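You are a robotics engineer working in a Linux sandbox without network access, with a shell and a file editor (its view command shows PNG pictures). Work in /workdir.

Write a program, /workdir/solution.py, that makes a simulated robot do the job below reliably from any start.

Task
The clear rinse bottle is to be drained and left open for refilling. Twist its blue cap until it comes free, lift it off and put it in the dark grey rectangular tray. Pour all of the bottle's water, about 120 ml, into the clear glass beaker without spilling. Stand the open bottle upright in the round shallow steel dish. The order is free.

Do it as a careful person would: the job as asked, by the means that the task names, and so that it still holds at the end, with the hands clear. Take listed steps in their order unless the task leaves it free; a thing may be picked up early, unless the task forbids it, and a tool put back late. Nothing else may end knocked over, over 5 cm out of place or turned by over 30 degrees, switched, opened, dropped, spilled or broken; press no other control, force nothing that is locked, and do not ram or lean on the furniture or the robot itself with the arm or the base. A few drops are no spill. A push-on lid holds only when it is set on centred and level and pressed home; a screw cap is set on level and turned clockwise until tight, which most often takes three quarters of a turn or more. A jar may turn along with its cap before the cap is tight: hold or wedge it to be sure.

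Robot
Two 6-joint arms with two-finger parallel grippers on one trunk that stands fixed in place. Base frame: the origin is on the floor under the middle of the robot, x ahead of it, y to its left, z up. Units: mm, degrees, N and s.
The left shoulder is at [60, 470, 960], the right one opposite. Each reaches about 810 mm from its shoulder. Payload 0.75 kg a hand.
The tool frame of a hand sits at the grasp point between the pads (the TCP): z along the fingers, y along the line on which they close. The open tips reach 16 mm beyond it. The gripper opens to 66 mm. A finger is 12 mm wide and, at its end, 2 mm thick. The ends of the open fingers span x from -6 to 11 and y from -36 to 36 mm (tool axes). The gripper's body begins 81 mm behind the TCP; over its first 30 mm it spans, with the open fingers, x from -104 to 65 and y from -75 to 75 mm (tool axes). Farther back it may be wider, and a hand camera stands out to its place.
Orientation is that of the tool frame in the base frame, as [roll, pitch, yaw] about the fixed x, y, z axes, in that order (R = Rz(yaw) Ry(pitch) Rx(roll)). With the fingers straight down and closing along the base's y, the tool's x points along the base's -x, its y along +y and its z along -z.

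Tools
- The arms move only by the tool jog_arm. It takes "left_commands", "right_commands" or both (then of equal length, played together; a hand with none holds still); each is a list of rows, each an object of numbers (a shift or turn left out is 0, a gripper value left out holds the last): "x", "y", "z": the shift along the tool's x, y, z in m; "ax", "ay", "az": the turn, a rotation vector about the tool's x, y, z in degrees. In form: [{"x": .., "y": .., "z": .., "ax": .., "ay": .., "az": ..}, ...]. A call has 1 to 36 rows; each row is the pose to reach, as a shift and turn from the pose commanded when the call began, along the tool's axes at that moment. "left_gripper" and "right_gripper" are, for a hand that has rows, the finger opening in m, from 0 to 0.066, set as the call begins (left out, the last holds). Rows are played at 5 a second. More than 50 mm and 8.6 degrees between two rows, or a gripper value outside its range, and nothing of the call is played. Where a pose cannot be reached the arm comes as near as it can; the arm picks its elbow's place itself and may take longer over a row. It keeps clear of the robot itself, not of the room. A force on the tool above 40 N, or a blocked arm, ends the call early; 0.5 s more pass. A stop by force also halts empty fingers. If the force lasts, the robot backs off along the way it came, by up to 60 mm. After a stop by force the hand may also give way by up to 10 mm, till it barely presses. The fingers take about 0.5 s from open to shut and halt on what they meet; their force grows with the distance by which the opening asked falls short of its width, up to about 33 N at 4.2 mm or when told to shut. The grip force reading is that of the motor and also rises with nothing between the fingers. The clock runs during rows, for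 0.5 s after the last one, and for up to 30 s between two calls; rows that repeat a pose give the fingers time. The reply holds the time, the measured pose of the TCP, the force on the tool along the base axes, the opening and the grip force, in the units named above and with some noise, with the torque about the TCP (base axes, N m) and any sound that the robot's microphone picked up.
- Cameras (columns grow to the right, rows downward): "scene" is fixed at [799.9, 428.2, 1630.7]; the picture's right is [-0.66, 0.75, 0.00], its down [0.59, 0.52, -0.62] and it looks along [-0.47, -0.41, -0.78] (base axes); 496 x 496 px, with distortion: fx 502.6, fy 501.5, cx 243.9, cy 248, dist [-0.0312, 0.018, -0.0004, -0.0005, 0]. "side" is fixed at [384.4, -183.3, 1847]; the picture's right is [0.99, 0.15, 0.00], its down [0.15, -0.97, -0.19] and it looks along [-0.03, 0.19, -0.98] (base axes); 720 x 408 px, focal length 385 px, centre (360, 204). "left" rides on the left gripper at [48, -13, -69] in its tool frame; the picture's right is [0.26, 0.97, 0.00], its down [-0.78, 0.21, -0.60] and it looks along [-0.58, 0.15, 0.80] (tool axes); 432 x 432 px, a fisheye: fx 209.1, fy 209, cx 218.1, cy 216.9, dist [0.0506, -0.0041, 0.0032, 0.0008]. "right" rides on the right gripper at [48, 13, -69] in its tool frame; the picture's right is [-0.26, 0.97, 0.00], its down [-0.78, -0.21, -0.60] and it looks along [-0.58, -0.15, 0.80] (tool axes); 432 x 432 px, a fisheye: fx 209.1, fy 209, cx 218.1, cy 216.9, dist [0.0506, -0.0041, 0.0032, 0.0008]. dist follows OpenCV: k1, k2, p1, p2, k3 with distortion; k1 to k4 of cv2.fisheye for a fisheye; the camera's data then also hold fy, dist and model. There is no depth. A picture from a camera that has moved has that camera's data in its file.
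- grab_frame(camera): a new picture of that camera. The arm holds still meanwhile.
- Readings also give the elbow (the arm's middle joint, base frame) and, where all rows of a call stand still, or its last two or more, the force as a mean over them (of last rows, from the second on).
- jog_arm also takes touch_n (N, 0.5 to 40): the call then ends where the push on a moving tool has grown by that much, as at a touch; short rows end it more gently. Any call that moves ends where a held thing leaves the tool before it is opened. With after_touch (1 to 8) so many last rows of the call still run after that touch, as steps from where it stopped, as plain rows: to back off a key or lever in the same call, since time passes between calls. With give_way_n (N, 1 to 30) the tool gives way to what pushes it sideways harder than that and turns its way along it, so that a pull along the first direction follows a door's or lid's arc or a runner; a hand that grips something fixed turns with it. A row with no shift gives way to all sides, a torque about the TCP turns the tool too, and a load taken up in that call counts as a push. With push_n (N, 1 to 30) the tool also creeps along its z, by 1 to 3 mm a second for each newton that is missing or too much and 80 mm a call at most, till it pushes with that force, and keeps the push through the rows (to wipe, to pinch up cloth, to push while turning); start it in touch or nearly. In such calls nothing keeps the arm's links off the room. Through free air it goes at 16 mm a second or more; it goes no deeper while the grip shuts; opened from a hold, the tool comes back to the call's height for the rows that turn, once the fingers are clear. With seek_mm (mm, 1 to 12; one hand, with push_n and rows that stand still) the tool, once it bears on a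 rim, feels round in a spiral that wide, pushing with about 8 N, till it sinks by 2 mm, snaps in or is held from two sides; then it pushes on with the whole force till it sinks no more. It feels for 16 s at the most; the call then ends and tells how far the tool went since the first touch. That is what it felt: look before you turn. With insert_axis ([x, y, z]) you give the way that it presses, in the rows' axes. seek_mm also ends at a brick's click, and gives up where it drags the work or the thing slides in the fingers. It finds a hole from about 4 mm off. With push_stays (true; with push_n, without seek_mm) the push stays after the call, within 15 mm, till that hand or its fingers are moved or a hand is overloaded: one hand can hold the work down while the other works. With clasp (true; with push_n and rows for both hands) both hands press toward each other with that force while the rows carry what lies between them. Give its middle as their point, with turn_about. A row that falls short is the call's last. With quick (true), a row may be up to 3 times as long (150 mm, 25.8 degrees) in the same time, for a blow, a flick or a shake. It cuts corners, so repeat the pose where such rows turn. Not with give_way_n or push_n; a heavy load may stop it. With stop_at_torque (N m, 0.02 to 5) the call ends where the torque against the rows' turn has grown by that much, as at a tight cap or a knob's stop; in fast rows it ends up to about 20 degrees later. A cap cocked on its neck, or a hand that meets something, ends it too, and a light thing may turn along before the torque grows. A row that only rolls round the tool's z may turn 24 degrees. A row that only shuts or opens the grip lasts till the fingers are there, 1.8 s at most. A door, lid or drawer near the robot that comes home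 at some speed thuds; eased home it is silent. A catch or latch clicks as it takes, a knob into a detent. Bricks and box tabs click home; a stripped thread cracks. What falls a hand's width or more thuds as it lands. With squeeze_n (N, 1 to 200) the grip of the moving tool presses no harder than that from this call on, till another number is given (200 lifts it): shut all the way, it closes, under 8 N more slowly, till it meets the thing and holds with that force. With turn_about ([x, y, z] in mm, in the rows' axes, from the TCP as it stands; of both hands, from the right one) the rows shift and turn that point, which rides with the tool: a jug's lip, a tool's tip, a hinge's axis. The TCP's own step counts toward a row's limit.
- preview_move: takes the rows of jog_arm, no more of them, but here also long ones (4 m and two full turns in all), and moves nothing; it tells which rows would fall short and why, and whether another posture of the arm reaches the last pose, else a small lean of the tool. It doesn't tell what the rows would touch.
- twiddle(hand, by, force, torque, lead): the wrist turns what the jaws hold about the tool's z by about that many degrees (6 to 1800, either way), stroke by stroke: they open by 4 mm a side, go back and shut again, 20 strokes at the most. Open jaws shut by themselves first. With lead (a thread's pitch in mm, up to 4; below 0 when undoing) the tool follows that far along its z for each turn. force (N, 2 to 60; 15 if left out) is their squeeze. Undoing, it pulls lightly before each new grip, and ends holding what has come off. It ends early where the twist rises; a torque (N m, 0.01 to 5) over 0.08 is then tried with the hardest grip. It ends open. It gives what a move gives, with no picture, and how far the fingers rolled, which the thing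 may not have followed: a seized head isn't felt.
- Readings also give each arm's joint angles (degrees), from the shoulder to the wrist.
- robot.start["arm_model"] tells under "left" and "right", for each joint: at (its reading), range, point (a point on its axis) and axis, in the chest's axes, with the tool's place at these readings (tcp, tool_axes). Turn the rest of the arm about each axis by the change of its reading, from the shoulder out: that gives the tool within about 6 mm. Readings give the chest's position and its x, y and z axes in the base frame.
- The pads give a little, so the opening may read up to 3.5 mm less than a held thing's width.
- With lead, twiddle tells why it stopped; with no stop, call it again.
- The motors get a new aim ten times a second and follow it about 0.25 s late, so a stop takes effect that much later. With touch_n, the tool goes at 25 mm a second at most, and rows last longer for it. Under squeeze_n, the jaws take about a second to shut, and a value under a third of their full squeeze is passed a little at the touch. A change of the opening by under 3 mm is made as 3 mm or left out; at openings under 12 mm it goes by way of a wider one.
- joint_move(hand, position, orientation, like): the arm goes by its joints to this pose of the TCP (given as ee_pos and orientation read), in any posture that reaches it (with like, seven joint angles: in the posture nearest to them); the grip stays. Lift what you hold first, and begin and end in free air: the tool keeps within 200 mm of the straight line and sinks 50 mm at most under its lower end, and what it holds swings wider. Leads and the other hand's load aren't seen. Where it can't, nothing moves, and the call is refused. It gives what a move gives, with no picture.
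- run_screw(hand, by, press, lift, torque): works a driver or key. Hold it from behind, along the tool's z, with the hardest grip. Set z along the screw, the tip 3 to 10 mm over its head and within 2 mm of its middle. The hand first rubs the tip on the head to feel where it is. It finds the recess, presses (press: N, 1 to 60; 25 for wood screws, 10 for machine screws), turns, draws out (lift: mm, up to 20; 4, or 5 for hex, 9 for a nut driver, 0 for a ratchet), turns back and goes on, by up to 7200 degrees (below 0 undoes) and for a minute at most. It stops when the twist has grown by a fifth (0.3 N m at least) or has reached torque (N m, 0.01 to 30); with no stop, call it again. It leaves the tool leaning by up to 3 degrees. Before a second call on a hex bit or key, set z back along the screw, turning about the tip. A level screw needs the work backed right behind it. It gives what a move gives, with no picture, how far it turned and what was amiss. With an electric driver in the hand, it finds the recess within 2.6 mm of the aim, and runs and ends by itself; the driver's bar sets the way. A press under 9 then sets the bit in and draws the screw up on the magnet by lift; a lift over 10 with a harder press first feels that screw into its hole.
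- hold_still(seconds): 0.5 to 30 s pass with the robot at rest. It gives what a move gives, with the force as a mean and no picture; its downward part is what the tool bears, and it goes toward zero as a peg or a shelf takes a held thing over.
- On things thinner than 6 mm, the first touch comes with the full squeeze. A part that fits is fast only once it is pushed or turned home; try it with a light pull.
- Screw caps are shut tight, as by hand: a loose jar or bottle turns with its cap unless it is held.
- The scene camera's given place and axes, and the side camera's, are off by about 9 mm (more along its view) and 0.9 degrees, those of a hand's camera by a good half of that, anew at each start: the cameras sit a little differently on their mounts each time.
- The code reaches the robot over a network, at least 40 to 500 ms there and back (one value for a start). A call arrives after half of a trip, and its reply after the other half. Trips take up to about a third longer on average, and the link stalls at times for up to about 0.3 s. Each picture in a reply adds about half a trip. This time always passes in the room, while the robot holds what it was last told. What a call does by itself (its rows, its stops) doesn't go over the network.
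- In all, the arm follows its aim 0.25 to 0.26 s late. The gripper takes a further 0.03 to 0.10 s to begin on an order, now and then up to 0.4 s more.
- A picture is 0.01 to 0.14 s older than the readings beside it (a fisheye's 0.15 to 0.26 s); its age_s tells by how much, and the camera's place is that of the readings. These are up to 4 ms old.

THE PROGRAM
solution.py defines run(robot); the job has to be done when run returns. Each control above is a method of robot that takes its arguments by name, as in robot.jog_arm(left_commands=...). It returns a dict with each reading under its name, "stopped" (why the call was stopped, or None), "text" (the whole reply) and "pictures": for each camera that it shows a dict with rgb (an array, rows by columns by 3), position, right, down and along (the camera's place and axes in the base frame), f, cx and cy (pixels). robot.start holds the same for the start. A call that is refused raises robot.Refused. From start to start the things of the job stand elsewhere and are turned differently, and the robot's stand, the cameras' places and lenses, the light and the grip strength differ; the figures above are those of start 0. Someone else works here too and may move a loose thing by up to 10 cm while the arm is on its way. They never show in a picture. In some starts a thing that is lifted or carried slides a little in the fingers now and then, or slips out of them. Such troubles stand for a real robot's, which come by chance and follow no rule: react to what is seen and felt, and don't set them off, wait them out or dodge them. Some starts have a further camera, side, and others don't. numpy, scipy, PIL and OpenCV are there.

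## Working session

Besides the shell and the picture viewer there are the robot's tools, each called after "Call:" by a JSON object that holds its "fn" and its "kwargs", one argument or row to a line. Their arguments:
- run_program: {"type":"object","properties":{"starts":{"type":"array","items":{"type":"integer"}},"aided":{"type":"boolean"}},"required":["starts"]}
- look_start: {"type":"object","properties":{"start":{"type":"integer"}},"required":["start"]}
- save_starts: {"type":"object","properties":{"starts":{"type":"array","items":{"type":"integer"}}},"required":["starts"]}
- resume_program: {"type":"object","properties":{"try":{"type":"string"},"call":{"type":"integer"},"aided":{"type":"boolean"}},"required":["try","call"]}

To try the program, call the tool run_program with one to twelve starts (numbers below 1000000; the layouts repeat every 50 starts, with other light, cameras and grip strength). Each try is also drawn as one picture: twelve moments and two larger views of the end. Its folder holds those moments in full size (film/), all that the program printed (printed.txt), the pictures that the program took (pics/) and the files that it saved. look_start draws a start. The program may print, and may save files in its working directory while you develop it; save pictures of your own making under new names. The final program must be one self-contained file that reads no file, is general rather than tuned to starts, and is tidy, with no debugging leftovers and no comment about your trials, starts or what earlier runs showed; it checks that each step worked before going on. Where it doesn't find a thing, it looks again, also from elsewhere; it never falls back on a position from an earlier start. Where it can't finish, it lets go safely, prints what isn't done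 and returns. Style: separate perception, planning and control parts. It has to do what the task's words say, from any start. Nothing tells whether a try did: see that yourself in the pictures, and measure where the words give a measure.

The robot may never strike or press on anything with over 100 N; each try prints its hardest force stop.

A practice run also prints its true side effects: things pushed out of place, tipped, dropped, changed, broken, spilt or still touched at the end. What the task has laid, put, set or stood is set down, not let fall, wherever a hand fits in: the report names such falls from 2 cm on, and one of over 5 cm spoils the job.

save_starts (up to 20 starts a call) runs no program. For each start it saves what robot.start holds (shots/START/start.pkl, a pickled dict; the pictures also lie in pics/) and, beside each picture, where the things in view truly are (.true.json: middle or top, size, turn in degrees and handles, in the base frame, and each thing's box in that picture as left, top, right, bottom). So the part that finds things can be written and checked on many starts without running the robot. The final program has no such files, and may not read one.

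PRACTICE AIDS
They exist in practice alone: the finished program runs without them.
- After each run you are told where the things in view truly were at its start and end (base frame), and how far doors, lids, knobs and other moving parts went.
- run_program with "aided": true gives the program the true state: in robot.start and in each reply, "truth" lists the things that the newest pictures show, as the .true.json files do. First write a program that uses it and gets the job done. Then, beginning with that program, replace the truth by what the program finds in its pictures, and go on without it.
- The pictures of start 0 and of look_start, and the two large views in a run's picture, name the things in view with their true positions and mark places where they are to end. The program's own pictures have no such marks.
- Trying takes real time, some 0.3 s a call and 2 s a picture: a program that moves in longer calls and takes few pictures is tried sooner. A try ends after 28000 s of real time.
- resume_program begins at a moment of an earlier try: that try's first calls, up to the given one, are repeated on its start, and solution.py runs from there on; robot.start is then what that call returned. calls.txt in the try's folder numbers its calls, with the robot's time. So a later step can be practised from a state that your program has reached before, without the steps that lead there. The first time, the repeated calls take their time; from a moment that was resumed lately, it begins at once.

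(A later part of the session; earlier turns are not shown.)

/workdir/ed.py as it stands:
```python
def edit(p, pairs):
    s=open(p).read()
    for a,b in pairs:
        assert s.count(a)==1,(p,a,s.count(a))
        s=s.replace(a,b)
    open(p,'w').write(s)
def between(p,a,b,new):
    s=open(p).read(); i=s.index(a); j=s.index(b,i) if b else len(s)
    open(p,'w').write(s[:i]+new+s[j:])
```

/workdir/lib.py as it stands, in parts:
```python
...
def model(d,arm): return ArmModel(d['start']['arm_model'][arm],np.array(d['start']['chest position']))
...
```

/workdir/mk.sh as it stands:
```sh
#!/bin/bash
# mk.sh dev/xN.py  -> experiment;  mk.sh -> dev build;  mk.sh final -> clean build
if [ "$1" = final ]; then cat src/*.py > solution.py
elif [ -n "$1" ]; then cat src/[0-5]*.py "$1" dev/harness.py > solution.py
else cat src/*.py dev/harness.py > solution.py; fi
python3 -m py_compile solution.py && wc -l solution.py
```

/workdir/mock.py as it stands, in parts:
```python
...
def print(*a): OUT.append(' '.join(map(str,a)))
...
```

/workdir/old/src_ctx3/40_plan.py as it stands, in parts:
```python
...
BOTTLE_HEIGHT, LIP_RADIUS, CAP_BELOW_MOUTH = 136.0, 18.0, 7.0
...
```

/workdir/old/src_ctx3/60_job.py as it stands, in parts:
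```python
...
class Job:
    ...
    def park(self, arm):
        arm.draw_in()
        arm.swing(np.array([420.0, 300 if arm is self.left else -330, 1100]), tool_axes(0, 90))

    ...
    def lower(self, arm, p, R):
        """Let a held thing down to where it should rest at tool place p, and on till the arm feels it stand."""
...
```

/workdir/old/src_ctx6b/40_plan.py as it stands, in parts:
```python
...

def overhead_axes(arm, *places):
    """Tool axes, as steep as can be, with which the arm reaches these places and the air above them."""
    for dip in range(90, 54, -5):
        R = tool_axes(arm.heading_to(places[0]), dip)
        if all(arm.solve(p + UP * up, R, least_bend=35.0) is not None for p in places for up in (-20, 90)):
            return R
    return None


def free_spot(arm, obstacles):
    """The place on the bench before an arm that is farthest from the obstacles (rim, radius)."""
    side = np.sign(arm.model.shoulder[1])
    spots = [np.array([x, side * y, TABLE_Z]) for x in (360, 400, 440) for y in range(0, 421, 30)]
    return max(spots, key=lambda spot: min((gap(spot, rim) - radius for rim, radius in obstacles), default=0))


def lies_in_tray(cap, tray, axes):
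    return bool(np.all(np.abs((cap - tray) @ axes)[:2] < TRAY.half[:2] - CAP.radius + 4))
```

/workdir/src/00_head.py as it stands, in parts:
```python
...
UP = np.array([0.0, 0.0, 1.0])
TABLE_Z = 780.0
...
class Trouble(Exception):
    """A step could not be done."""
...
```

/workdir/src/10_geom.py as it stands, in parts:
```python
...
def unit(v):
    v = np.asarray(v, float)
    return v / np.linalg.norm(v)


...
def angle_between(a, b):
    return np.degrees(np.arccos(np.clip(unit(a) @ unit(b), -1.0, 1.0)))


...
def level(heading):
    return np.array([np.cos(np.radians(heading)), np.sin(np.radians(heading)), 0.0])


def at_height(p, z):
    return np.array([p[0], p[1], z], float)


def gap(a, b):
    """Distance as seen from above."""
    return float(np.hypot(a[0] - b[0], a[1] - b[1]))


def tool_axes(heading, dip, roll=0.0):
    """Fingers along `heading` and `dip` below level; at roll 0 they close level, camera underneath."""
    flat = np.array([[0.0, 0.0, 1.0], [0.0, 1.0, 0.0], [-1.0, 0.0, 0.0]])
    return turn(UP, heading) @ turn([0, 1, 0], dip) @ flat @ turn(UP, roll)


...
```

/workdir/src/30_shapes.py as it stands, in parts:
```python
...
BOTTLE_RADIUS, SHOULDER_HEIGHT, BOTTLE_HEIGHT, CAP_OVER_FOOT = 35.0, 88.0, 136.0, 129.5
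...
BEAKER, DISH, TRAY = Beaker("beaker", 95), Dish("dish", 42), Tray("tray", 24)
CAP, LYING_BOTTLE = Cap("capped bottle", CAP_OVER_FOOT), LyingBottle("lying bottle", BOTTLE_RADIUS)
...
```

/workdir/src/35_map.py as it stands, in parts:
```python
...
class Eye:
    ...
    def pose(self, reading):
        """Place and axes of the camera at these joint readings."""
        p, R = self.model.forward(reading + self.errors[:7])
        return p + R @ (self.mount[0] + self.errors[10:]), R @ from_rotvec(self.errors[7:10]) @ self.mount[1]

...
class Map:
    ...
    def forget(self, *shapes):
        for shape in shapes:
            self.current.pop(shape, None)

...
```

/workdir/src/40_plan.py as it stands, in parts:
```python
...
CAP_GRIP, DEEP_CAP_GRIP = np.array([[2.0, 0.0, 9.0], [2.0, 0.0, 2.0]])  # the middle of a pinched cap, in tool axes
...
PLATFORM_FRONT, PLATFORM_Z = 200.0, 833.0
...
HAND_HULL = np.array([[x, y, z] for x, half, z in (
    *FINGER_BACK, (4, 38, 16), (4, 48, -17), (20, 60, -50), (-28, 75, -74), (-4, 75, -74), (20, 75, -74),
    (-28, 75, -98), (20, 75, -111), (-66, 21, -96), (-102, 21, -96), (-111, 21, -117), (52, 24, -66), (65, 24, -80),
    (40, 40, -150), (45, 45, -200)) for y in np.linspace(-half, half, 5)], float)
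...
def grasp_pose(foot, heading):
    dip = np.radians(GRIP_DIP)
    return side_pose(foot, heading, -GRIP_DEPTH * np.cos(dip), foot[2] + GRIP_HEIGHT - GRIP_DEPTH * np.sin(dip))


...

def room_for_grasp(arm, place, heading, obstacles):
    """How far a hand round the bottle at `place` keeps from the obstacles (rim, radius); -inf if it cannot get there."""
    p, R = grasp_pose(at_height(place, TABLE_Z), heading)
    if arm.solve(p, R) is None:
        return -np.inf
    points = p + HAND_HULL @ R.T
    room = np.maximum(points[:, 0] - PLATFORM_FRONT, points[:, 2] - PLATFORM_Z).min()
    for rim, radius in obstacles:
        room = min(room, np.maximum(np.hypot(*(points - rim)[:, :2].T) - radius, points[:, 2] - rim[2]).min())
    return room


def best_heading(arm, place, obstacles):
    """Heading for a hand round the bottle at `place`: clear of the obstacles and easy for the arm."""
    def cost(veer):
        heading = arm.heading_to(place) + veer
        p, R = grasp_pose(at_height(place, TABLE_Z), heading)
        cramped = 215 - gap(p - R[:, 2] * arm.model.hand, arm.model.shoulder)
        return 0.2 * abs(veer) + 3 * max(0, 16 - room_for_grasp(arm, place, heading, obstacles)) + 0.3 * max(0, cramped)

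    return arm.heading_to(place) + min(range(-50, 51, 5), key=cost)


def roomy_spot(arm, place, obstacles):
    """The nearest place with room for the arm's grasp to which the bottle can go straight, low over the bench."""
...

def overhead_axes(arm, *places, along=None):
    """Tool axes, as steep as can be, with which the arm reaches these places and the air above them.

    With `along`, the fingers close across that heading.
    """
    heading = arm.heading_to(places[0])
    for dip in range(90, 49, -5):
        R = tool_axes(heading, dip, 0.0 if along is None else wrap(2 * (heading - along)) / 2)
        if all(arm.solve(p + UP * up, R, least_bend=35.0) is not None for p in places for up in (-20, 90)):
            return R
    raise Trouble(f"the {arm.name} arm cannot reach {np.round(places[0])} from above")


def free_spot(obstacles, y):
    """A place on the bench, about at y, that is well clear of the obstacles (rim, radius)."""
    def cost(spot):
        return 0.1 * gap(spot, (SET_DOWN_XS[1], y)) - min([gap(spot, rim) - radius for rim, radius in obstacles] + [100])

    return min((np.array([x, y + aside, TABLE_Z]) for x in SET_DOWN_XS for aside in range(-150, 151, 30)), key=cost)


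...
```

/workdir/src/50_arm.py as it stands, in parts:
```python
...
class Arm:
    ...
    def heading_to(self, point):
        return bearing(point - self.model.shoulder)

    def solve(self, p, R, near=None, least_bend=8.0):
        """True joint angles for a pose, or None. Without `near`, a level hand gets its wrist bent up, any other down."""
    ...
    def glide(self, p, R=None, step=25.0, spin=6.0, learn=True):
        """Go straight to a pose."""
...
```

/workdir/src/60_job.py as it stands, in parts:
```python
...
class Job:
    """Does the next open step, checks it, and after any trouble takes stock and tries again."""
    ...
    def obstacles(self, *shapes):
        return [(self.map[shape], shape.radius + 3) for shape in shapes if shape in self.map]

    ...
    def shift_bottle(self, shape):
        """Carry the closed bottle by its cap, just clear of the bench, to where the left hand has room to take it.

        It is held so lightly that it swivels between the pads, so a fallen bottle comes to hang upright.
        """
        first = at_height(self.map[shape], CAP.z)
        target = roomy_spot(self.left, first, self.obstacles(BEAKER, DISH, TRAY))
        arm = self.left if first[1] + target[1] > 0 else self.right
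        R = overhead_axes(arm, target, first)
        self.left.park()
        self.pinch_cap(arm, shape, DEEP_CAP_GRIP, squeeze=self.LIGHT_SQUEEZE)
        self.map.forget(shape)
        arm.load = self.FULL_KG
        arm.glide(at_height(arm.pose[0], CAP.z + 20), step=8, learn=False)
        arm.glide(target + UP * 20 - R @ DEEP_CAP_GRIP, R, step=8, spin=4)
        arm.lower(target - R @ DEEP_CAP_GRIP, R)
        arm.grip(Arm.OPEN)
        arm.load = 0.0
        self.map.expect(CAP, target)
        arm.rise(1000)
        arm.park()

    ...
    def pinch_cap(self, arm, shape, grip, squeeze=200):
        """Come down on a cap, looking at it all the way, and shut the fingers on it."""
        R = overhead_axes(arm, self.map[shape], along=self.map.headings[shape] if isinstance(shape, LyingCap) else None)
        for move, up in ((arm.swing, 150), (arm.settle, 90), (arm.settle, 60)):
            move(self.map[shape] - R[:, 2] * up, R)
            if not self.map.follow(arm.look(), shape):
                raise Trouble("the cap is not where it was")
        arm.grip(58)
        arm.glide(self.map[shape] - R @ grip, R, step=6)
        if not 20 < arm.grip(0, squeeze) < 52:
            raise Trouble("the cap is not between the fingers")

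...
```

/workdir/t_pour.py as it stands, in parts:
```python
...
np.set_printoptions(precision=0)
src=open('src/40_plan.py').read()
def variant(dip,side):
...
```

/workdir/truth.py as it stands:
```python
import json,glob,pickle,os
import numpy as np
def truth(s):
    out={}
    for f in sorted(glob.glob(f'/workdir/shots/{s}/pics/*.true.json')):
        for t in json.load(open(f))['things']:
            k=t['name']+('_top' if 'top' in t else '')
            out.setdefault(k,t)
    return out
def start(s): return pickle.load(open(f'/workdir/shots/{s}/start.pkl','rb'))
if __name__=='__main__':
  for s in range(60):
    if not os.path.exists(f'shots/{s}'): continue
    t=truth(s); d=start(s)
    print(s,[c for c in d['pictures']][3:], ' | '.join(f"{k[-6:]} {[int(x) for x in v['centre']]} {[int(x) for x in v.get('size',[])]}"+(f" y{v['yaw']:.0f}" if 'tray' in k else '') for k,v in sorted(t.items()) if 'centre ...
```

```bash
cd /workdir && cp -r src old/src_ctx11 && cat dev/x21.py && cat > e.py <<'E'
from ed import *
between('src/40_plan.py','def room_for_grasp','def best_heading','''def room_round(points, obstacles):
    """How far these points keep from the robot's platform and from the obstacles (rim, radius)."""
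    room = np.maximum(points[:, 0] - PLATFORM_FRONT, points[:, 2] - PLATFORM_Z).min()
    for rim, radius in obstacles:
        room = min(room, np.maximum(np.hypot(*(points - rim)[:, :2].T) - radius, points[:, 2] - rim[2]).min())
    return room


def room_for_grasp(arm, place, heading, obstacles):
    """The room for a hand round the bottle at `place`; -inf if the arm cannot get there."""
    p, R = grasp_pose(at_height(place, TABLE_Z), heading)
    return -np.inf if arm.solve(p, R) is None else room_round(p + HAND_HULL @ R.T, obstacles)


''')
between('src/40_plan.py','def overhead_axes','def free_spot','''def overhead_axes(arm, *places):
    """Tool axes, as steep as can be, with which the arm reaches these places and the air above them."""
    for dip in range(90, 34, -5):
        R = tool_axes(arm.heading_to(places[0]), dip)
        if all(arm.solve(p + UP * up, R, least_bend=35.0) is not None for p in places for up in (-20, 90)):
            return R
    raise Trouble(f"the {arm.name} arm cannot reach {np.round(places[0])} from above")


def crosswise_axes(arm, cap, along, grip, obstacles):
    """Tool axes, as steep as can be, whose fingers close across a cap that lies along a heading.

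    The hand keeps clear of the bench, of the obstacles and of a bottle behind the cap.
    """
    def axes(veer, dip):
        _, y, z = tool_axes(arm.heading_to(cap) + veer, dip).T
        across = unit(np.cross(z, level(along)))
        across *= 1 if across @ y > 0 else -1
        return np.c_[np.cross(across, z), across, z]

    def cost(R):
        points = cap + (HAND_HULL - grip) @ R.T
        spine = cap - np.outer(np.clip((cap - points) @ level(along), 40, CAP_OVER_FOOT), level(along))
        room = min(room_round(points, obstacles), points[:, 2].min() - TABLE_Z,
                   np.linalg.norm(points - spine, axis=1).min() - BOTTLE_RADIUS)
        return angle_between(R[:, 2], -UP) + 5 * max(0, 10 - room)

    choices = [R for R in (axes(veer, dip) for dip in range(90, 39, -5) for veer in range(-60, 61, 15))
               if all(arm.solve(cap - R[:, 2] * back, R, least_bend=25.0) is not None for back in (0, 150))]
    if not choices:
        raise Trouble(f"the {arm.name} arm cannot reach {np.round(cap)} from above")
    return min(choices, key=cost)


''')
between('src/60_job.py','        first = at_height(self.map[shape], CAP.z)','        arm.lower(target - R @ DEEP','''        cap = self.map[shape]
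        target = roomy_spot(self.left, at_height(cap, CAP.z), self.obstacles(BEAKER, DISH, TRAY))
        arm = min(self.left, self.right, key=lambda arm: max(gap(p, arm.model.shoulder) for p in (cap, target)))
        lying = self.map.axes(shape)[:, 0] * (shape is LYING_BOTTLE)
        first = at_height(min(cap, cap - lying * BOTTLE_HEIGHT / 2, key=lambda p: gap(p, arm.model.shoulder)), CAP.z)
        R = overhead_axes(arm, target, first)
        self.left.park()
        self.pinch_cap(arm, shape, DEEP_CAP_GRIP, squeeze=self.LIGHT_SQUEEZE)
        self.map.forget(shape)
        arm.load = self.FULL_KG
        pads_slant = abs(arm.pose[1][2, 1]) > 0.2
        arm.glide(first + UP * 20, R if pads_slant else None, step=8, spin=4, learn=False)
        arm.glide(target + UP * 20 - R @ DEEP_CAP_GRIP, R, step=8, spin=4)
''')
edit('src/60_job.py',[("""        R = overhead_axes(arm, self.map[shape], along=self.map.headings[shape] if isinstance(shape, LyingCap) else None)
""","""        if isinstance(shape, LyingCap):
            R = crosswise_axes(arm, self.map[shape], self.map.headings[shape], grip, self.obstacles(BEAKER, DISH))
        else:
            R = overhead_axes(arm, self.map[shape])
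""")])
E
python3 e.py && cat > t_far.py <<'E'
import glob,pickle,time
from truth import start as start_of
for f in sorted(glob.glob('src/*.py')): exec(compile(open(f).read(),f,'exec'))
np.set_printoptions(precision=1,suppress=True,linewidth=200)
class Robot:
    class Refused(Exception): pass
    def __init__(s,n): s.start=start_of(n)
job=Job(Robot(20)); L=job.left; Rr=job.right
for cap in ([626,75],[560,0],[660,150],[640,20],[700,250],[500,100],[300,100]):
    cap=np.array([*cap,815.]); out=[]; t=time.time()
    for along in range(-155,180,45):
        try: R=crosswise_axes(L,cap,along,DEEP_CAP_GRIP,[])
        except Trouble: out.append('x'); continue
        points = cap + (HAND_HULL - DEEP_CAP_GRIP) @ R.T
        spine = cap - np.outer(np.clip((cap - points) @ level(along), 40, CAP_OVER_FOOT), level(along))
        out.append('%d: dip%.0f sl%.0f tab%.0f b%.0f'%(along,90-angle_between(R[:,2],-UP),np.degrees(np.arcsin(R[2,1])),points[:,2].min()-780,np.linalg.norm(points - spine, axis=1).min()-35))
    print(cap[:2],round(gap(cap,L.model.shoulder)),' | '.join(out),round((time.time()-t)/8,2))
E
python3 t_far.py
```

```text
_bad = Job.badly_held
FORCED = []
def _forced(self):
    stage = (self.cap == "on the bottle", self.poured)
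    if stage not in FORCED:
        FORCED.append(stage); return True
    return _bad(self)
Job.badly_held = _forced
[626.  75.] 690 -155: dip60 sl-27 tab5 b-4 | -110: dip60 sl29 tab4 b5 | -65: dip50 sl36 tab1 b1 | -20: dip60 sl-8 tab16 b-2 | 25: dip60 sl-27 tab5 b3 | 70: dip55 sl-35 tab2 b6 | 115: dip60 sl16 tab11 b-5 | 160: dip60 sl-8 tab16 b-5 0.06
[560.   0.] 686 -155: dip55 sl35 tab2 b6 | -110: dip60 sl30 tab4 b6 | -65: dip60 sl19 tab10 b-0 | -20: dip55 sl-29 tab4 b1 | 25: dip60 sl-28 tab5 b4 | 70: dip55 sl-35 tab2 b6 | 115: dip60 sl19 tab10 b-5 | 160: dip60 sl-20 tab9 b-5 0.06
[660. 150.] 680 -155: dip60 sl-25 tab6 b-4 | -110: dip60 sl30 tab4 b6 | -65: dip60 sl24 tab7 b2 | -20: dip60 sl-13 tab14 b-1 | 25: dip60 sl-28 tab5 b4 | 70: dip60 sl-30 tab4 b6 | 115: dip60 sl24 tab7 b-4 | 160: dip60 sl-13 tab14 b-5 0.07
[640.  20.] 734 -155: dip40 sl-47 tab-2 b-4 | -110: dip40 sl45 tab-1 b-1 | -65: dip40 sl39 tab1 b-7 | -20: dip40 sl-33 tab4 b-15 | 25: dip40 sl-47 tab-2 b1 | 70: dip40 sl49 tab-3 b-5 | 115: dip40 sl39 tab1 b-6 | 160: dip40 sl-33 tab4 b-7 0.05
[700. 250.] 677 -155: dip60 sl-26 tab6 b-4 | -110: dip60 sl29 tab4 b5 | -65: dip60 sl27 tab5 b3 | -20: dip60 sl9 tab16 b-2 | 25: dip60 sl-26 tab6 b3 | 70: dip60 sl-29 tab4 b5 | 115: dip60 sl23 tab8 b-4 | 160: dip60 sl9 tab16 b-5 0.07
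[500. 100.] 575 -155: dip85 sl5 tab17 b6 | -110: dip85 sl3 tab18 b6 | -65: dip85 sl3 tab18 b6 | -20: dip85 sl-4 tab18 b6 | 25: dip85 sl-4 tab18 b6 | 70: dip85 sl-5 tab17 b6 | 115: dip85 sl-0 tab20 b-5 | 160: dip85 sl-0 tab20 b-5 0.12
[300. 100.] 441 -155: dip90 sl0 tab20 b5 | -110: dip90 sl-0 tab20 b5 | -65: dip90 sl-0 tab20 b5 | -20: dip90 sl-0 tab20 b5 | 25: dip90 sl-0 tab20 b5 | 70: dip90 sl-0 tab20 b5 | 115: dip85 sl-1 tab20 b-5 | 160: dip90 sl0 tab20 b5 0.12
```

```bash
cd /workdir && sed -i 's/level(along), 40, CAP_OVER_FOOT/level(along), 60, CAP_OVER_FOOT/' src/40_plan.py t_far.py && python3 t_far.py && sed -n 25,50p runs/048_start170/calls.txt | tr '\n' ';'
```

```text
[626.  75.] 690 -155: dip50 sl-23 tab9 b13 | -110: dip60 sl29 tab4 b24 | -65: dip55 sl26 tab6 b7 | -20: dip50 sl-31 tab4 b3 | 25: dip60 sl-27 tab5 b18 | 70: dip60 sl29 tab4 b15 | 115: dip60 sl16 tab11 b15 | 160: dip60 sl-8 tab16 b15 0.07
[560.   0.] 686 -155: dip55 sl-23 tab8 b15 | -110: dip60 sl24 tab7 b14 | -65: dip60 sl19 tab10 b7 | -20: dip60 sl-20 tab9 b8 | 25: dip60 sl-25 tab6 b15 | 70: dip55 sl23 tab8 b15 | 115: dip60 sl4 tab19 b14 | 160: dip60 sl-13 tab14 b15 0.07
[660. 150.] 680 -155: dip60 sl-20 tab9 b15 | -110: dip60 sl28 tab5 b22 | -65: dip60 sl19 tab10 b7 | -20: dip60 sl-13 tab14 b2 | 25: dip60 sl-20 tab9 b8 | 70: dip60 sl28 tab5 b15 | 115: dip60 sl12 tab14 b15 | 160: dip60 sl-13 tab14 b15 0.06
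[640.  20.] 734 -155: dip40 sl-41 tab0 b14 | -110: dip40 sl45 tab-1 b6 | -65: dip40 sl39 tab1 b-7 | -20: dip40 sl-33 tab4 b-15 | 25: dip40 sl-47 tab-2 b11 | 70: dip40 sl45 tab-1 b15 | 115: dip40 sl14 tab15 b11 | 160: dip40 sl-20 tab12 b11 0.05
[700. 250.] 677 -155: dip60 sl-16 tab12 b15 | -110: dip60 sl-29 tab4 b15 | -65: dip60 sl23 tab8 b11 | -20: dip60 sl9 tab16 b1 | 25: dip60 sl-22 tab8 b10 | 70: dip60 sl-29 tab4 b23 | 115: dip60 sl17 tab11 b15 | 160: dip60 sl-8 tab17 b15 0.06
[500. 100.] 575 -155: dip85 sl5 tab17 b25 | -110: dip85 sl2 tab19 b25 | -65: dip85 sl-2 tab19 b24 | -20: dip85 sl-5 tab17 b25 | 25: dip85 sl5 tab17 b13 | 70: dip85 sl2 tab19 b14 | 115: dip85 sl-2 tab19 b14 | 160: dip85 sl-5 tab17 b13 0.11
[300. 100.] 441 -155: dip90 sl0 tab20 b25 | -110: dip90 sl-0 tab20 b25 | -65: dip90 sl-0 tab20 b25 | -20: dip90 sl0 tab20 b13 | 25: dip90 sl0 tab20 b13 | 70: dip90 sl-0 tab20 b13 | 115: dip90 sl-0 tab20 b13 | 160: dip90 sl0 tab20 b25 0.13
25 35.8 s jog_arm;26 35.9 s grab_frame;27 38.5 s jog_arm;28 38.5 s grab_frame;29 41.1 s jog_arm;30 41.2 s grab_frame;31 45.3 s jog_arm;32 46.7 s jog_arm;33 50.4 s jog_arm;34 51.2 s joint_move;35 52.8 s hold_still;36 54.0 s jog_arm;37 54.8 s joint_move;38 56.0 s jog_arm;39 57.6 s jog_arm;40 60.4 s jog_arm;41 63.6 s joint_move;42 65.0 s joint_move;43 65.1 s grab_frame;44 70.0 s joint_move;45 70.0 s grab_frame;46 74.5 s joint_move;47 74.6 s grab_frame;48 80.2 s joint_move;49 80.2 s grab_frame;50 86.5 s hold_still;
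```

```bash
cd /workdir && cat > dev/x_stop.py <<'E'

_next = Job.next_step
Job.next_step = lambda self: None if self.hold else _next(self)
E
cat src/*.py dev/x_stop.py dev/harness.py > solution.py && python3 -m py_compile solution.py
```

```text
(no output)
```

Call:
{"fn": "resume_program", "kwargs": {
  "try": "048_start170",
  "call": 42,
  "aided": true
}}

```text
start 170: the program ran to its end; ended at 257 s after 93 calls; force stops 1, the hardest at 40 N; side effects: water jug is still touched; picture: runs/049_start170/film.png
truly, at the start (base frame, mm): lab bottle middle [435.0, 129.0, 848.0], turned -166.0 degrees; cap middle [435.0, 129.0, 909.0], turned -166.0 degrees; cap tray top [376.0, -315.0, 784.0], turned -82.0 degrees; lab beaker middle [445.0, -4.0, 827.0], turned 17.0 degrees; nut dish top [354.0, 326.0, 794.0], turned 88.0 degrees; steel parts dish middle [354.0, 326.0, 801.0], turned 88.0 degrees; cap tray middle [376.0, -315.0, 792.0], turned -82.0 degrees
truly, at the end (base frame, mm): lab bottle middle [416.0, 135.0, 970.0], turned 24.0 degrees; cap middle [416.0, 136.0, 1031.0], turned 24.0 degrees; cap tray top [376.0, -315.0, 784.0], turned -82.0 degrees; lab beaker middle [445.0, -4.0, 827.0], turned 17.0 degrees; nut dish top [354.0, 326.0, 794.0], turned 88.0 degrees; felt wiping block middle [591.0, 240.0, 789.0], turned -80.0 degrees; steel parts dish middle [354.0, 326.0, 801.0], turned 88.0 degrees; index card middle [608.0, -31.0, 781.0], turned -89.0 degrees; cap tray middle [376.0, -315.0, 792.0], turned -82.0 degrees; suspension bush middle [600.0, 360.0, 800.0], turned -90.0 degrees; nut driver middle [580.0, -250.0, 795.0], turned -82.0 degrees; left bench drawer middle [429.0, 350.0, 673.0], slid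 to 0.0 (shut 0.0, open 340.0); suspension bush middle [600.0, 425.0, 800.0], turned -90.0 degrees; marking paint tin middle [780.0, 120.0, 796.0], turned -90.0 degrees; scan button middle [610.0, -545.0, 819.0], slid to -0.0 (shut 0.0, open 3.0); barcode scanner middle [610.0, -520.0, 798.0], turned -90.0 degrees
truly, parts that move: scan button slides from 0 (shut) to 3 (open) mm: -0 at the start, -0 to -0 on the way, -0 at the end; right bench drawer slides from 0 (shut) to 340 (open) mm: 0 at the start, 0 to 0 on the way, 0 at the end; left bench drawer slides from 0 (shut) to 340 (open) mm: 0 at the start, 0 to 0 on the way, 0 at the end; parts scale tare button slides from 0 (shut) to 2 (open) mm: -0 at the start, -0 to -0 on the way, -0 at the end
take_bottle: the left arm was stopped in row 3 (left hand): the force on the tool passed i
Not done: put the cap in the tray; pour all the water into the beaker; stand the open bott
```

```bash
cd /workdir && grep -vE "miss" runs/049_start170/log.txt | sed -n '/STEP take_bottle/,$p' | cut -c1-210 | head -90
```

```text
STEP take_bottle 16 86.8
# 17 joint_move  88.2  l n0 p[327.5 120.2 1101.6] q[55.8 5.5 0.0 77.0 -7.2 81.6 27.3] F[-9.2 14.1 -8.1] w66.0 g0.0 
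# 18 grab_frame left   
# 19 joint_move  91.2  l n0 p[375.0 294.2 1109.1] q[28.5 2.5 0.0 77.6 1.2 102.0 20.3] F[12.0 -7.7 5.1] w66.0 g0.1 
# 20 grab_frame left   
# 21 joint_move  96.2  l n0 p[430.0 151.8 1086.2] q[45.9 8.8 0.0 78.2 -13.9 68.9 32.6] F[-9.7 11.1 -5.1] w66.0 g0.0 
# 22 grab_frame left   
  seen 22 lying bottle [642.   75.3 810.4] q0.69 shown1.00 sur 0.5 inf NEW -> [638.3  76.4 815. ] err [12.3  1.4]
# 23 joint_move  103.0  l n0 p[543.5 101.2 934.5] q[42.9 32.6 0.0 74.4 -26.2 42.1 44.8] F[-15.8 14.4 -1.0] w66.0 g0.1 
# 24 grab_frame left   
  seen 24 lying bottle [640.   80.4 813.2] q0.70 shown0.95 sur 0.6 1.3  -> [639.   78.9 814.9] err [13.   3.9]
STEP shift_bottle 24 103.0
# 25 joint_move  111.3  l n0 p[398.7 295.3 1092.5] q[25.9 6.1 0.0 76.3 2.6 99.7 26.2] F[16.6 -9.0 7.4] w66.0 g0.1 
# 26 joint_move  113.2  l n0 p[553.3 115.3 936.6] q[38.9 33.1 0.0 71.1 -13.9 45.4 82.0] F[-16.9 13.8 -1.5] w66.0 g0.1 
# 27 grab_frame left   
  seen 27 lying bottle [637.1  79.2 814.9] q0.71 shown0.89 sur 0.0 0.4  -> [638.1  79.2 814.9] err [12.1  4.2]
# 28 jog_arm  115.8  l n8 p[586.2 103.3 877.7] q[37.8 44.2 0.0 62.8 -14.1 42.8 81.3] F[-0.4 0.5 -1.0] w66.0 g0.0 
# 29 jog_arm  117.4  l n5 p[586.6 101.2 880.3] q[38.0 44.2 0.0 62.3 -14.0 43.0 81.6] F[3.5 -2.0 -0.9] w66.0 g0.0 
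# 30 jog_arm  119.0  l n5 p[584.6 102.4 877.7] q[38.0 44.2 0.0 62.7 -13.9 43.2 81.1] F[-9.8 9.2 -3.4] w66.0 g0.0 
# 31 grab_frame left   
  seen 31 lying bottle [634.3  81.1 815.7] q0.73 shown0.77 sur 0.2 0.8  -> [636.3  80.3 814.9] err [10.3  5.3]
# 32 jog_arm  121.2  l n6 p[601.7 97.1 854.8] q[37.4 49.4 0.0 57.5 -13.9 42.4 80.8] F[12.8 -9.4 0.0] w66.0 g0.1 
# 33 grab_frame left   
  seen 33 lying bottle [630.5  80.4 818.7] q0.80 shown0.71 sur 1.1 1.7  -> [634.7  81.  815. ] err [8.7 6. ]
# 34 jog_arm  122.9  l n3 p[601.7 97.1 854.9] q[37.4 49.4 0.0 57.5 -14.0 42.4 80.9] F[-2.3 3.4 -2.0] w58.0 g0.2 
  TRUTH 34 lab bottle table [571.  50. 815.] -> left [66.9  4.3 29.1] tilt 90 w 58.0 66.0
# 35 jog_arm  126.9  l n17 p[630.2 86.3 809.3] q[36.5 61.5 0.0 42.7 -12.4 44.8 78.1] F[7.5 -5.9 -0.6] w58.0 g0.0 
  TRUTH 35 lab bottle left [66.9  4.3 29.1] -> left [ 65.4   3.6 -25.6] tilt 90 w 58.0 66.0
# 36 jog_arm  129.9  l n8 p[630.8 86.1 810.7] q[36.5 61.5 0.0 42.4 -12.4 45.0 78.0] F[-4.1 3.0 0.4] w44.9 g16.8 
# 37 jog_arm  131.2  l n35 p[629.6 82.9 820.1] q[36.7 60.1 0.0 43.8 -12.3 43.9 76.2] F[-7.6 4.8 1.5] w44.9 g16.2 NOTE ['stopped in row 3 (left hand): the force on the tool passed its limit at 40 N (the readings
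  TRUTH 37 lab bottle left [ 65.4   3.6 -25.6] -> left [ 68.6   2.5 -21. ] tilt 86 w 44.9 66.0
# 38 joint_move  132.0  l n0 p[629.7 83.0 820.1] q[36.7 60.1 0.0 43.8 -12.4 43.9 76.3] F[-7.1 5.6 -5.7] w44.9 g15.7 
PRINT 38 take_bottle: the left arm was stopped in row 3 (left hand): the force on the tool passed its limit at 40 N (the readings are from after the stop)
STEP recover 38 132.0
# 39 hold_still  133.6  
# 40 jog_arm  134.8  r n3 p[392.7 -333.8 1100.9] q[21.8 2.0 0.0 79.8 0.8 100.3 20.8] F[-4.8 -2.0 -4.2] w66.0 g0.1 
# 41 joint_move  135.6  r n0 p[392.7 -333.8 1100.9] q[21.8 2.0 0.0 79.8 0.8 100.3 20.7] F[0.9 1.9 2.3] w66.0 g0.1 
# 42 jog_arm  136.8  r n3 p[392.7 -333.8 1100.8] q[21.8 2.0 0.0 79.9 0.8 100.3 20.7] F[0.4 0.5 1.6] w66.0 g0.0 
  TRUTH 42 lab bottle left [ 68.6   2.5 -21. ] -> left [ 70.3   2.  -16.7] tilt 86 w 46.0 66.0
# 43 jog_arm  138.2  l n3 p[630.7 81.4 823.2] q[36.7 60.0 0.0 43.6 -12.4 43.8 76.5] F[12.1 -8.2 -3.0] w66.0 g0.1 
  TRUTH 43 lab bottle left [ 70.3   2.  -16.7] -> table [570.  47. 815.] tilt 90 w 66.0 66.0
# 44 jog_arm  144.5  l n28 p[639.5 74.8 1041.3] q[36.7 42.7 0.0 42.8 -12.5 43.7 76.5] F[18.1 -13.5 6.9] w66.0 g0.1 
  TRUTH 44 lab bottle table [570.  47. 815.] -> table [575.  36. 815.] tilt 90 w 66.0 66.0
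  TRUTH 44 cap table [625.  73. 815.] -> table [630.  62. 814.] tilt 90 w 66.0 66.0
  FOLD 44 left 31 9.0 [  0.  -19.7   0.   31.8   0.  -11.7   0. ]
# 45 jog_arm  146.7  l n8 p[617.3 89.9 1103.0] q[36.8 36.0 0.0 42.9 -10.9 49.9 74.2] F[13.1 -9.5 7.4] w66.0 g0.1 
# 46 jog_arm  148.9  l n8 p[620.5 85.2 1044.1] q[36.7 36.2 0.0 53.6 -12.0 39.7 76.2] F[-8.5 4.5 -6.2] w66.0 g0.0 
# 47 jog_arm  151.3  l n8 p[598.2 100.4 1102.7] q[36.7 29.6 0.0 53.6 -10.1 46.0 73.8] F[5.8 -3.7 2.1] w66.0 g0.1 
# 48 jog_arm  153.7  l n8 p[599.0 100.5 1050.1] q[36.7 29.4 0.0 64.0 -12.7 36.0 76.6] F[-1.3 0.8 -0.7] w66.0 g0.0 
# 49 jog_arm  155.9  l n8 p[577.3 115.3 1104.0] q[36.7 23.0 0.0 64.1 -10.6 42.0 73.9] F[2.2 -1.5 -1.2] w66.0 g0.0 
# 50 jog_arm  158.1  l n8 p[573.7 116.0 1049.3] q[36.7 22.9 0.0 74.7 -12.6 32.0 76.6] F[-9.3 6.9 -5.6] w66.0 g0.0 
# 51 joint_move  160.3  l n0 p[398.5 294.7 1093.1] q[26.3 5.8 0.0 76.5 2.2 99.3 25.7] F[16.0 -9.3 7.5] w66.0 g0.1 
STEP take_bottle 51 160.3
# 52 joint_move  161.7  l n0 p[330.2 120.1 1101.4] q[55.2 5.6 0.0 76.9 -6.4 81.3 26.4] F[-8.8 14.1 -9.2] w66.0 g0.0 
# 53 grab_frame left   
# 54 joint_move  166.7  l n0 p[377.6 294.4 1109.6] q[27.8 2.6 0.0 77.4 2.2 101.7 19.3] F[16.0 -8.5 7.5] w66.0 g0.0 
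# 55 grab_frame left   
# 56 joint_move  171.7  l n0 p[433.2 152.9 1087.0] q[45.2 8.9 0.0 78.0 -13.0 68.4 31.8] F[-7.6 8.1 -2.8] w66.0 g0.0 
# 57 grab_frame left   
  seen 57 lying bottle [644.5  63.3 811.7] q0.65 shown1.00 sur 0.3 inf NEW -> [641.8  64.2 815. ] err [11.8  2.2]
# 58 joint_move  177.0  l n0 p[551.2 92.6 934.3] q[42.8 34.7 0.0 70.9 -25.0 42.8 42.7] F[-15.5 14.2 -1.3] w66.0 g0.2 
# 59 grab_frame left   
  seen 59 lying bottle [645.1  67.3 810.5] q0.72 shown0.94 sur 1.1 1.4  -> [642.5  65.9 814.8] err [12.5  3.9]
STEP shift_bottle 59 177.0
# 60 joint_move  183.9  l n0 p[399.2 294.6 1092.3] q[26.1 5.8 0.0 76.6 2.4 99.1 25.4] F[16.0 -9.0 7.5] w66.0 g0.0 
# 61 joint_move  186.0  l n0 p[550.4 106.3 931.0] q[40.6 31.8 0.0 76.9 -21.0 36.6 91.5] F[-6.6 6.5 2.2] w66.0 g0.1 
# 62 grab_frame left   
  seen 62 lying bottle [637.6  65.6 815.4] q0.70 shown0.91 sur 0.1 1.0  -> [640.4  66.2 814.8] err [10.4  4.2]
# 63 jog_arm  188.8  l n8 p[584.7 92.4 874.2] q[39.3 43.1 0.0 67.8 -20.8 34.5 90.6] F[-3.2 3.3 -1.5] w66.0 g0.1 
# 64 grab_frame left   
  seen 64 lying bottle [634.6  68.5 817.5] q0.77 shown0.75 sur 0.7 1.4  -> [638.1  67.4 815. ] err [8.1 5.4]
# 65 jog_arm  191.1  l n6 p[599.9 85.8 850.7] q[38.9 48.6 0.0 61.9 -20.3 34.8 89.7] F[-1.3 2.2 -3.5] w66.0 g0.1 
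# 66 grab_frame left   
  seen 66 lying bottle [635.1  67.9 817.6] q0.80 shown0.73 sur 0.7 1.0  -> [637.2  67.8 815.1] err [7.2 5.8]
# 67 jog_arm  193.1  l n3 p[599.7 86.2 850.8] q[38.9 48.6 0.0 61.9 -20.3 35.0 89.7] F[-2.2 1.1 -2.3] w58.0 g0.0 
  TRUTH 67 lab bottle table [575.  36. 815.] -> left [62.1  2.  27.7] tilt 90 w 58.0 66.0
# 68 jog_arm  197.2  l n17 p[635.3 73.8 808.3] q[37.4 61.5 0.0 45.0 -16.6 37.8 84.7] F[15.7 -13.9 -2.0] w58.0 g0.0 
  TRUTH 68 lab bottle left [62.1  2.  27.7] -> left [ 64.4   2.9 -28.9] tilt 90 w 58.0 66.0
# 69 jog_arm  200.2  l n8 p[634.9 74.5 806.6] q[37.4 61.4 0.0 45.4 -16.8 37.6 85.1] F[10.7 -7.7 -0.8] w43.9 g12.5 
# 70 jog_arm  204.7  l n19 p[605.6 50.9 878.2] q[38.7 48.6 0.0 59.1 -8.3 28.9 37.0] F[20.2 -16.0 -7.9] w43.8 g12.0 
  TRUTH 70 lab bottle left [ 64.4   2.9 -28.9] -> left [69.2 -6.6 -3.6] tilt 52 w 43.8 66.0
# 71 jog_arm  208.9  l n18 p[581.9 34.7 923.9] q[38.9 43.4 0.0 59.9 6.0 32.9 -6.1] F[13.9 -12.2 -2.2] w43.3 g14.9 
  TRUTH 71 lab bottle left [69.2 -6.6 -3.6] -> left [60.9 -8.2 27.8] tilt 15 w 43.3 66.0
# 72 jog_arm  215.9  l n31 p[449.7 123.8 926.9] q[41.4 14.4 0.0 108.9 2.4 12.9 -1.3] F[-1.3 0.4 -8.4] w43.3 g15.0 
# 73 jog_arm  217.7  l n6 p[449.1 125.3 916.1] q[41.4 15.3 0.0 109.9 1.9 11.1 -0.5] F[-2.6 2.6 -6.4] w43.3 g14.6 
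# 74 jog_arm  219.3  l n5 p[449.0 125.0 908.6] q[41.4 16.2 0.0 110.4 2.5 9.6 -1.2] F[1.7 -1.8 -4.5] w43.3 g14.6 
# 75 jog_arm  221.0  l n5 p[450.4 124.7 907.9] q[41.3 16.4 0.0 110.5 3.2 8.9 -2.3] F[-2.7 0.9 -4.1] w43.3 g14.8 
# 76 jog_arm  222.6  l n3 p[450.9 125.0 908.2] q[41.3 16.4 0.0 110.5 2.1 8.9 -0.8] F[-1.6 1.8 -4.4] w66.0 g0.1 
  TRUTH 76 lab bottle left [60.9 -8.2 27.8] -> table [415. 139. 848.] tilt 0 w 66.0 66.0
# 77 jog_arm  226.2  l n14 p[449.2 124.5 991.5] q[41.3 8.6 0.0 103.4 1.8 24.0 -0.7] F[-4.7 4.5 -5.8] w66.0 g0.0 
```

View /workdir/runs/049_start170/film.png

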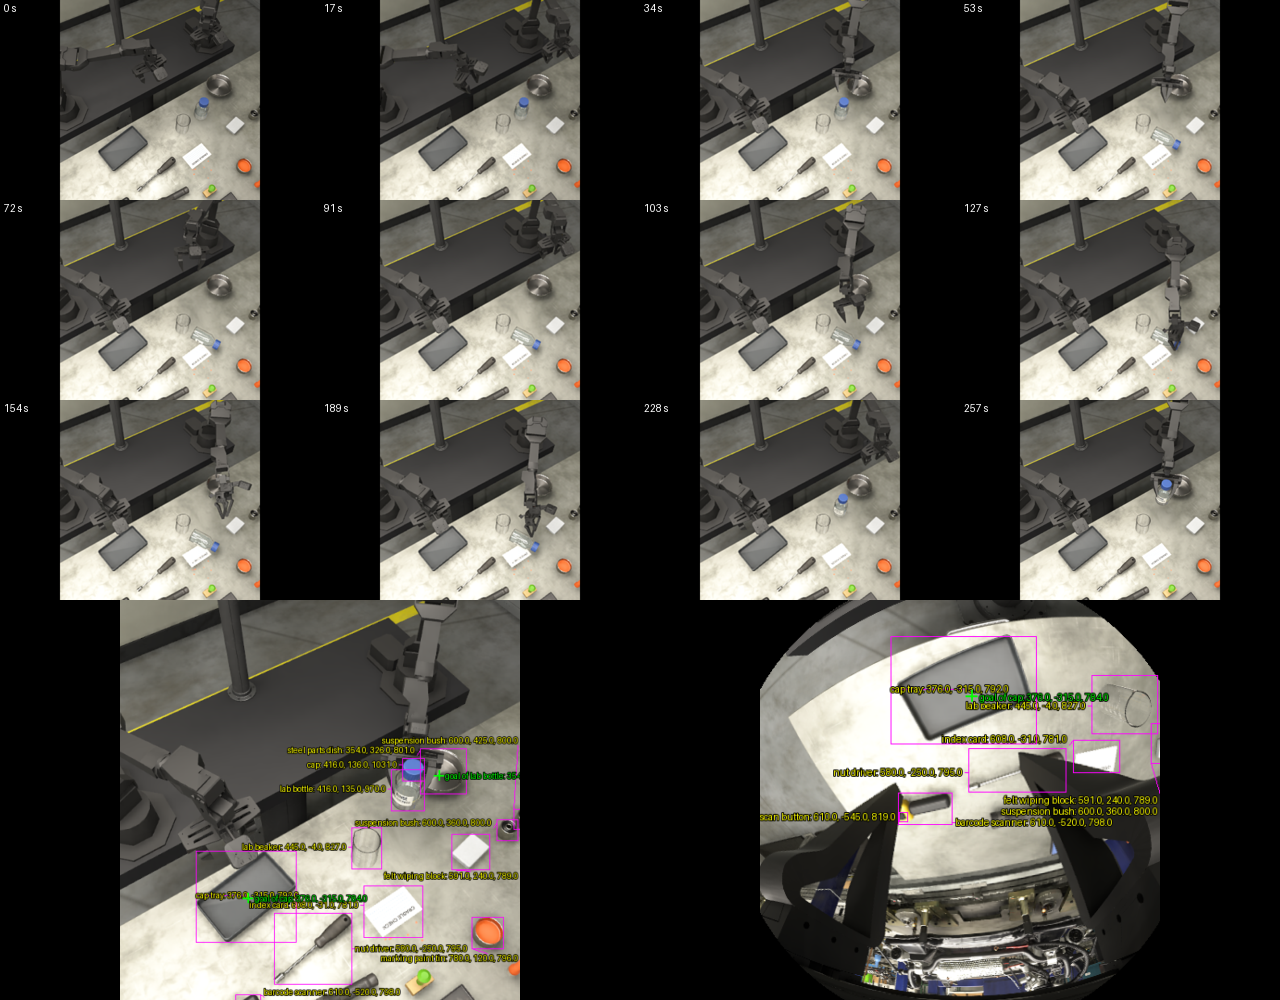

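```bash
cd /workdir && cat > e.py <<'E'
from ed import *
edit('src/60_job.py',[("""        pads_slant = abs(arm.pose[1][2, 1]) > 0.2
        arm.glide(first + UP * 20, R if pads_slant else None, step=8, spin=4, learn=False)
""","""        pads_slant = abs(arm.pose[1][2, 1]) > 0.2
        arm.glide(0.6 * arm.pose[0] + 0.4 * (first + UP * 20), step=8, learn=False)
        arm.glide(first + UP * 20, R if pads_slant else None, step=8, spin=4, learn=False)
""")])
E
python3 e.py && ./mk.sh && sed -n '/def shift_bottle/,/def check_hold/p' src/60_job.py && (export OMP_NUM_THREADS=1; for r in "0 1 2 3 4 5 6 7" "8 9 10 11 12 13 14 15"; do timeout 100 python3 mock.py -m mouth $r | cut -c1-250 & done; wait)
```

```text
1896 solution.py
    def shift_bottle(self, shape):
        """Carry the closed bottle by its cap, just clear of the bench, to where the left hand has room to take it.

        It is held so lightly that it swivels between the pads, so a fallen bottle comes to hang upright.
        """
        cap = self.map[shape]
        target = roomy_spot(self.left, at_height(cap, CAP.z), self.obstacles(BEAKER, DISH, TRAY))
        arm = min(self.left, self.right, key=lambda arm: max(gap(p, arm.model.shoulder) for p in (cap, target)))
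        lying = self.map.axes(shape)[:, 0] * (shape is LYING_BOTTLE)
        first = at_height(min(cap, cap - lying * BOTTLE_HEIGHT / 2, key=lambda p: gap(p, arm.model.shoulder)), CAP.z)
        R = overhead_axes(arm, target, first)
        self.left.park()
        self.pinch_cap(arm, shape, DEEP_CAP_GRIP, squeeze=self.LIGHT_SQUEEZE)
        self.map.forget(shape)
        arm.load = self.FULL_KG
        pads_slant = abs(arm.pose[1][2, 1]) > 0.2
        arm.glide(0.6 * arm.pose[0] + 0.4 * (first + UP * 20), step=8, learn=False)
        arm.glide(first + UP * 20, R if pads_slant else None, step=8, spin=4, learn=False)
        arm.glide(target + UP * 20 - R @ DEEP_CAP_GRIP, R, step=8, spin=4)
        arm.lower(target - R @ DEEP_CAP_GRIP, R)
        arm.grip(Arm.OPEN)
        arm.load = 0.0
        self.map.expect(CAP, target)
        arm.rise(1000)
        arm.park()

    def check_hold(self):
8 ok 102 34 {'weak': (-41, 'take_bottle', 'l:take_bottle>glide>follow150')} [] 0 [406. 189. 930.]
14 ok 89 30 {'weak': (-56, 'take_bottle', 'l:take_bottle>glide>follow150')} [] 0 [403. 328. 930.]
```

Call:
{"fn": "resume_program", "kwargs": {
  "try": "048_start170",
  "call": 42,
  "aided": true
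}}

```text
start 170: the program ran to its end; ended at 641 s after 242 calls; force stops 4, the hardest at 40 N; side effects: water jug tipped; water jug was dropped, not set down; cap was let fall 2 cm into its place; picture: runs/050_start170/film.png
truly, at the start (base frame, mm): lab bottle middle [435.0, 129.0, 848.0], turned -166.0 degrees; cap middle [435.0, 129.0, 909.0], turned -166.0 degrees; cap tray top [376.0, -315.0, 784.0], turned -82.0 degrees; lab beaker middle [445.0, -4.0, 827.0], turned 17.0 degrees; nut dish top [354.0, 326.0, 794.0], turned 88.0 degrees; steel parts dish middle [354.0, 326.0, 801.0], turned 88.0 degrees; cap tray middle [376.0, -315.0, 792.0], turned -82.0 degrees
truly, at the end (base frame, mm): lab bottle middle [634.0, -27.0, 817.0], turned 147.0 degrees; cap middle [666.0, 24.0, 817.0], turned 147.0 degrees; cap tray top [376.0, -315.0, 784.0], turned -82.0 degrees; lab beaker middle [445.0, -4.0, 827.0], turned 17.0 degrees; nut dish top [354.0, 326.0, 794.0], turned 88.0 degrees; steel parts dish middle [354.0, 326.0, 801.0], turned 88.0 degrees; cap tray middle [376.0, -315.0, 792.0], turned -82.0 degrees; suspension bush middle [600.0, 360.0, 800.0], turned -90.0 degrees; felt wiping block middle [591.0, 240.0, 789.0], turned -80.0 degrees; nut driver middle [580.0, -250.0, 795.0], turned -82.0 degrees; suspension bush middle [600.0, 425.0, 800.0], turned -90.0 degrees; scan button middle [610.0, -545.0, 819.0], slid to -0.0 (shut 0.0, open 3.0); left bench drawer middle [429.0, 350.0, 673.0], slid to 0.0 (shut 0.0, open 340.0); barcode scanner middle [610.0, -520.0, 798.0], turned -90.0 degrees; right bench drawer middle [429.0, -250.0, 673.0], slid to 0.0 (shut 0.0, open 340.0); torch middle [710.0, -250.0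, 802.0], turned -96.0 degrees
truly, parts that move: scan button slides from 0 (shut) to 3 (open) mm: -0 at the start, -0 to -0 on the way, -0 at the end; right bench drawer slides from 0 (shut) to 340 (open) mm: 0 at the start, 0 to 0 on the way, 0 at the end; left bench drawer slides from 0 (shut) to 340 (open) mm: 0 at the start, 0 to 0 on the way, 0 at the end; parts scale tare button slides from 0 (shut) to 2 (open) mm: -0 at the start, -0 to -0 on the way, -0 at the end; press lever turns from 0 (shut) to 110 (open) degrees: -0 at the start, -0 to -0 on the way, -0 at the end; press ram slides from 0 (shut) to 58 (open) mm: -0 at the start, -0 to -0 on the way, -0 at the end
take_bottle: the left arm was stopped in row 5 (left hand): the force on the tool passed i
take_bottle: the left arm was stopped in row 6 (left hand): the force on the tool passed i
take_bottle: the capped bottle was not found
take_bottle: the capped bottle was not found
take_bottle: the capped bottle was not found
take_bottle: the capped bottle was not found
take_bottle: the capped bottle was not found
Not done: put the cap in the tray; pour all the water into the beaker; stand the open bott
```

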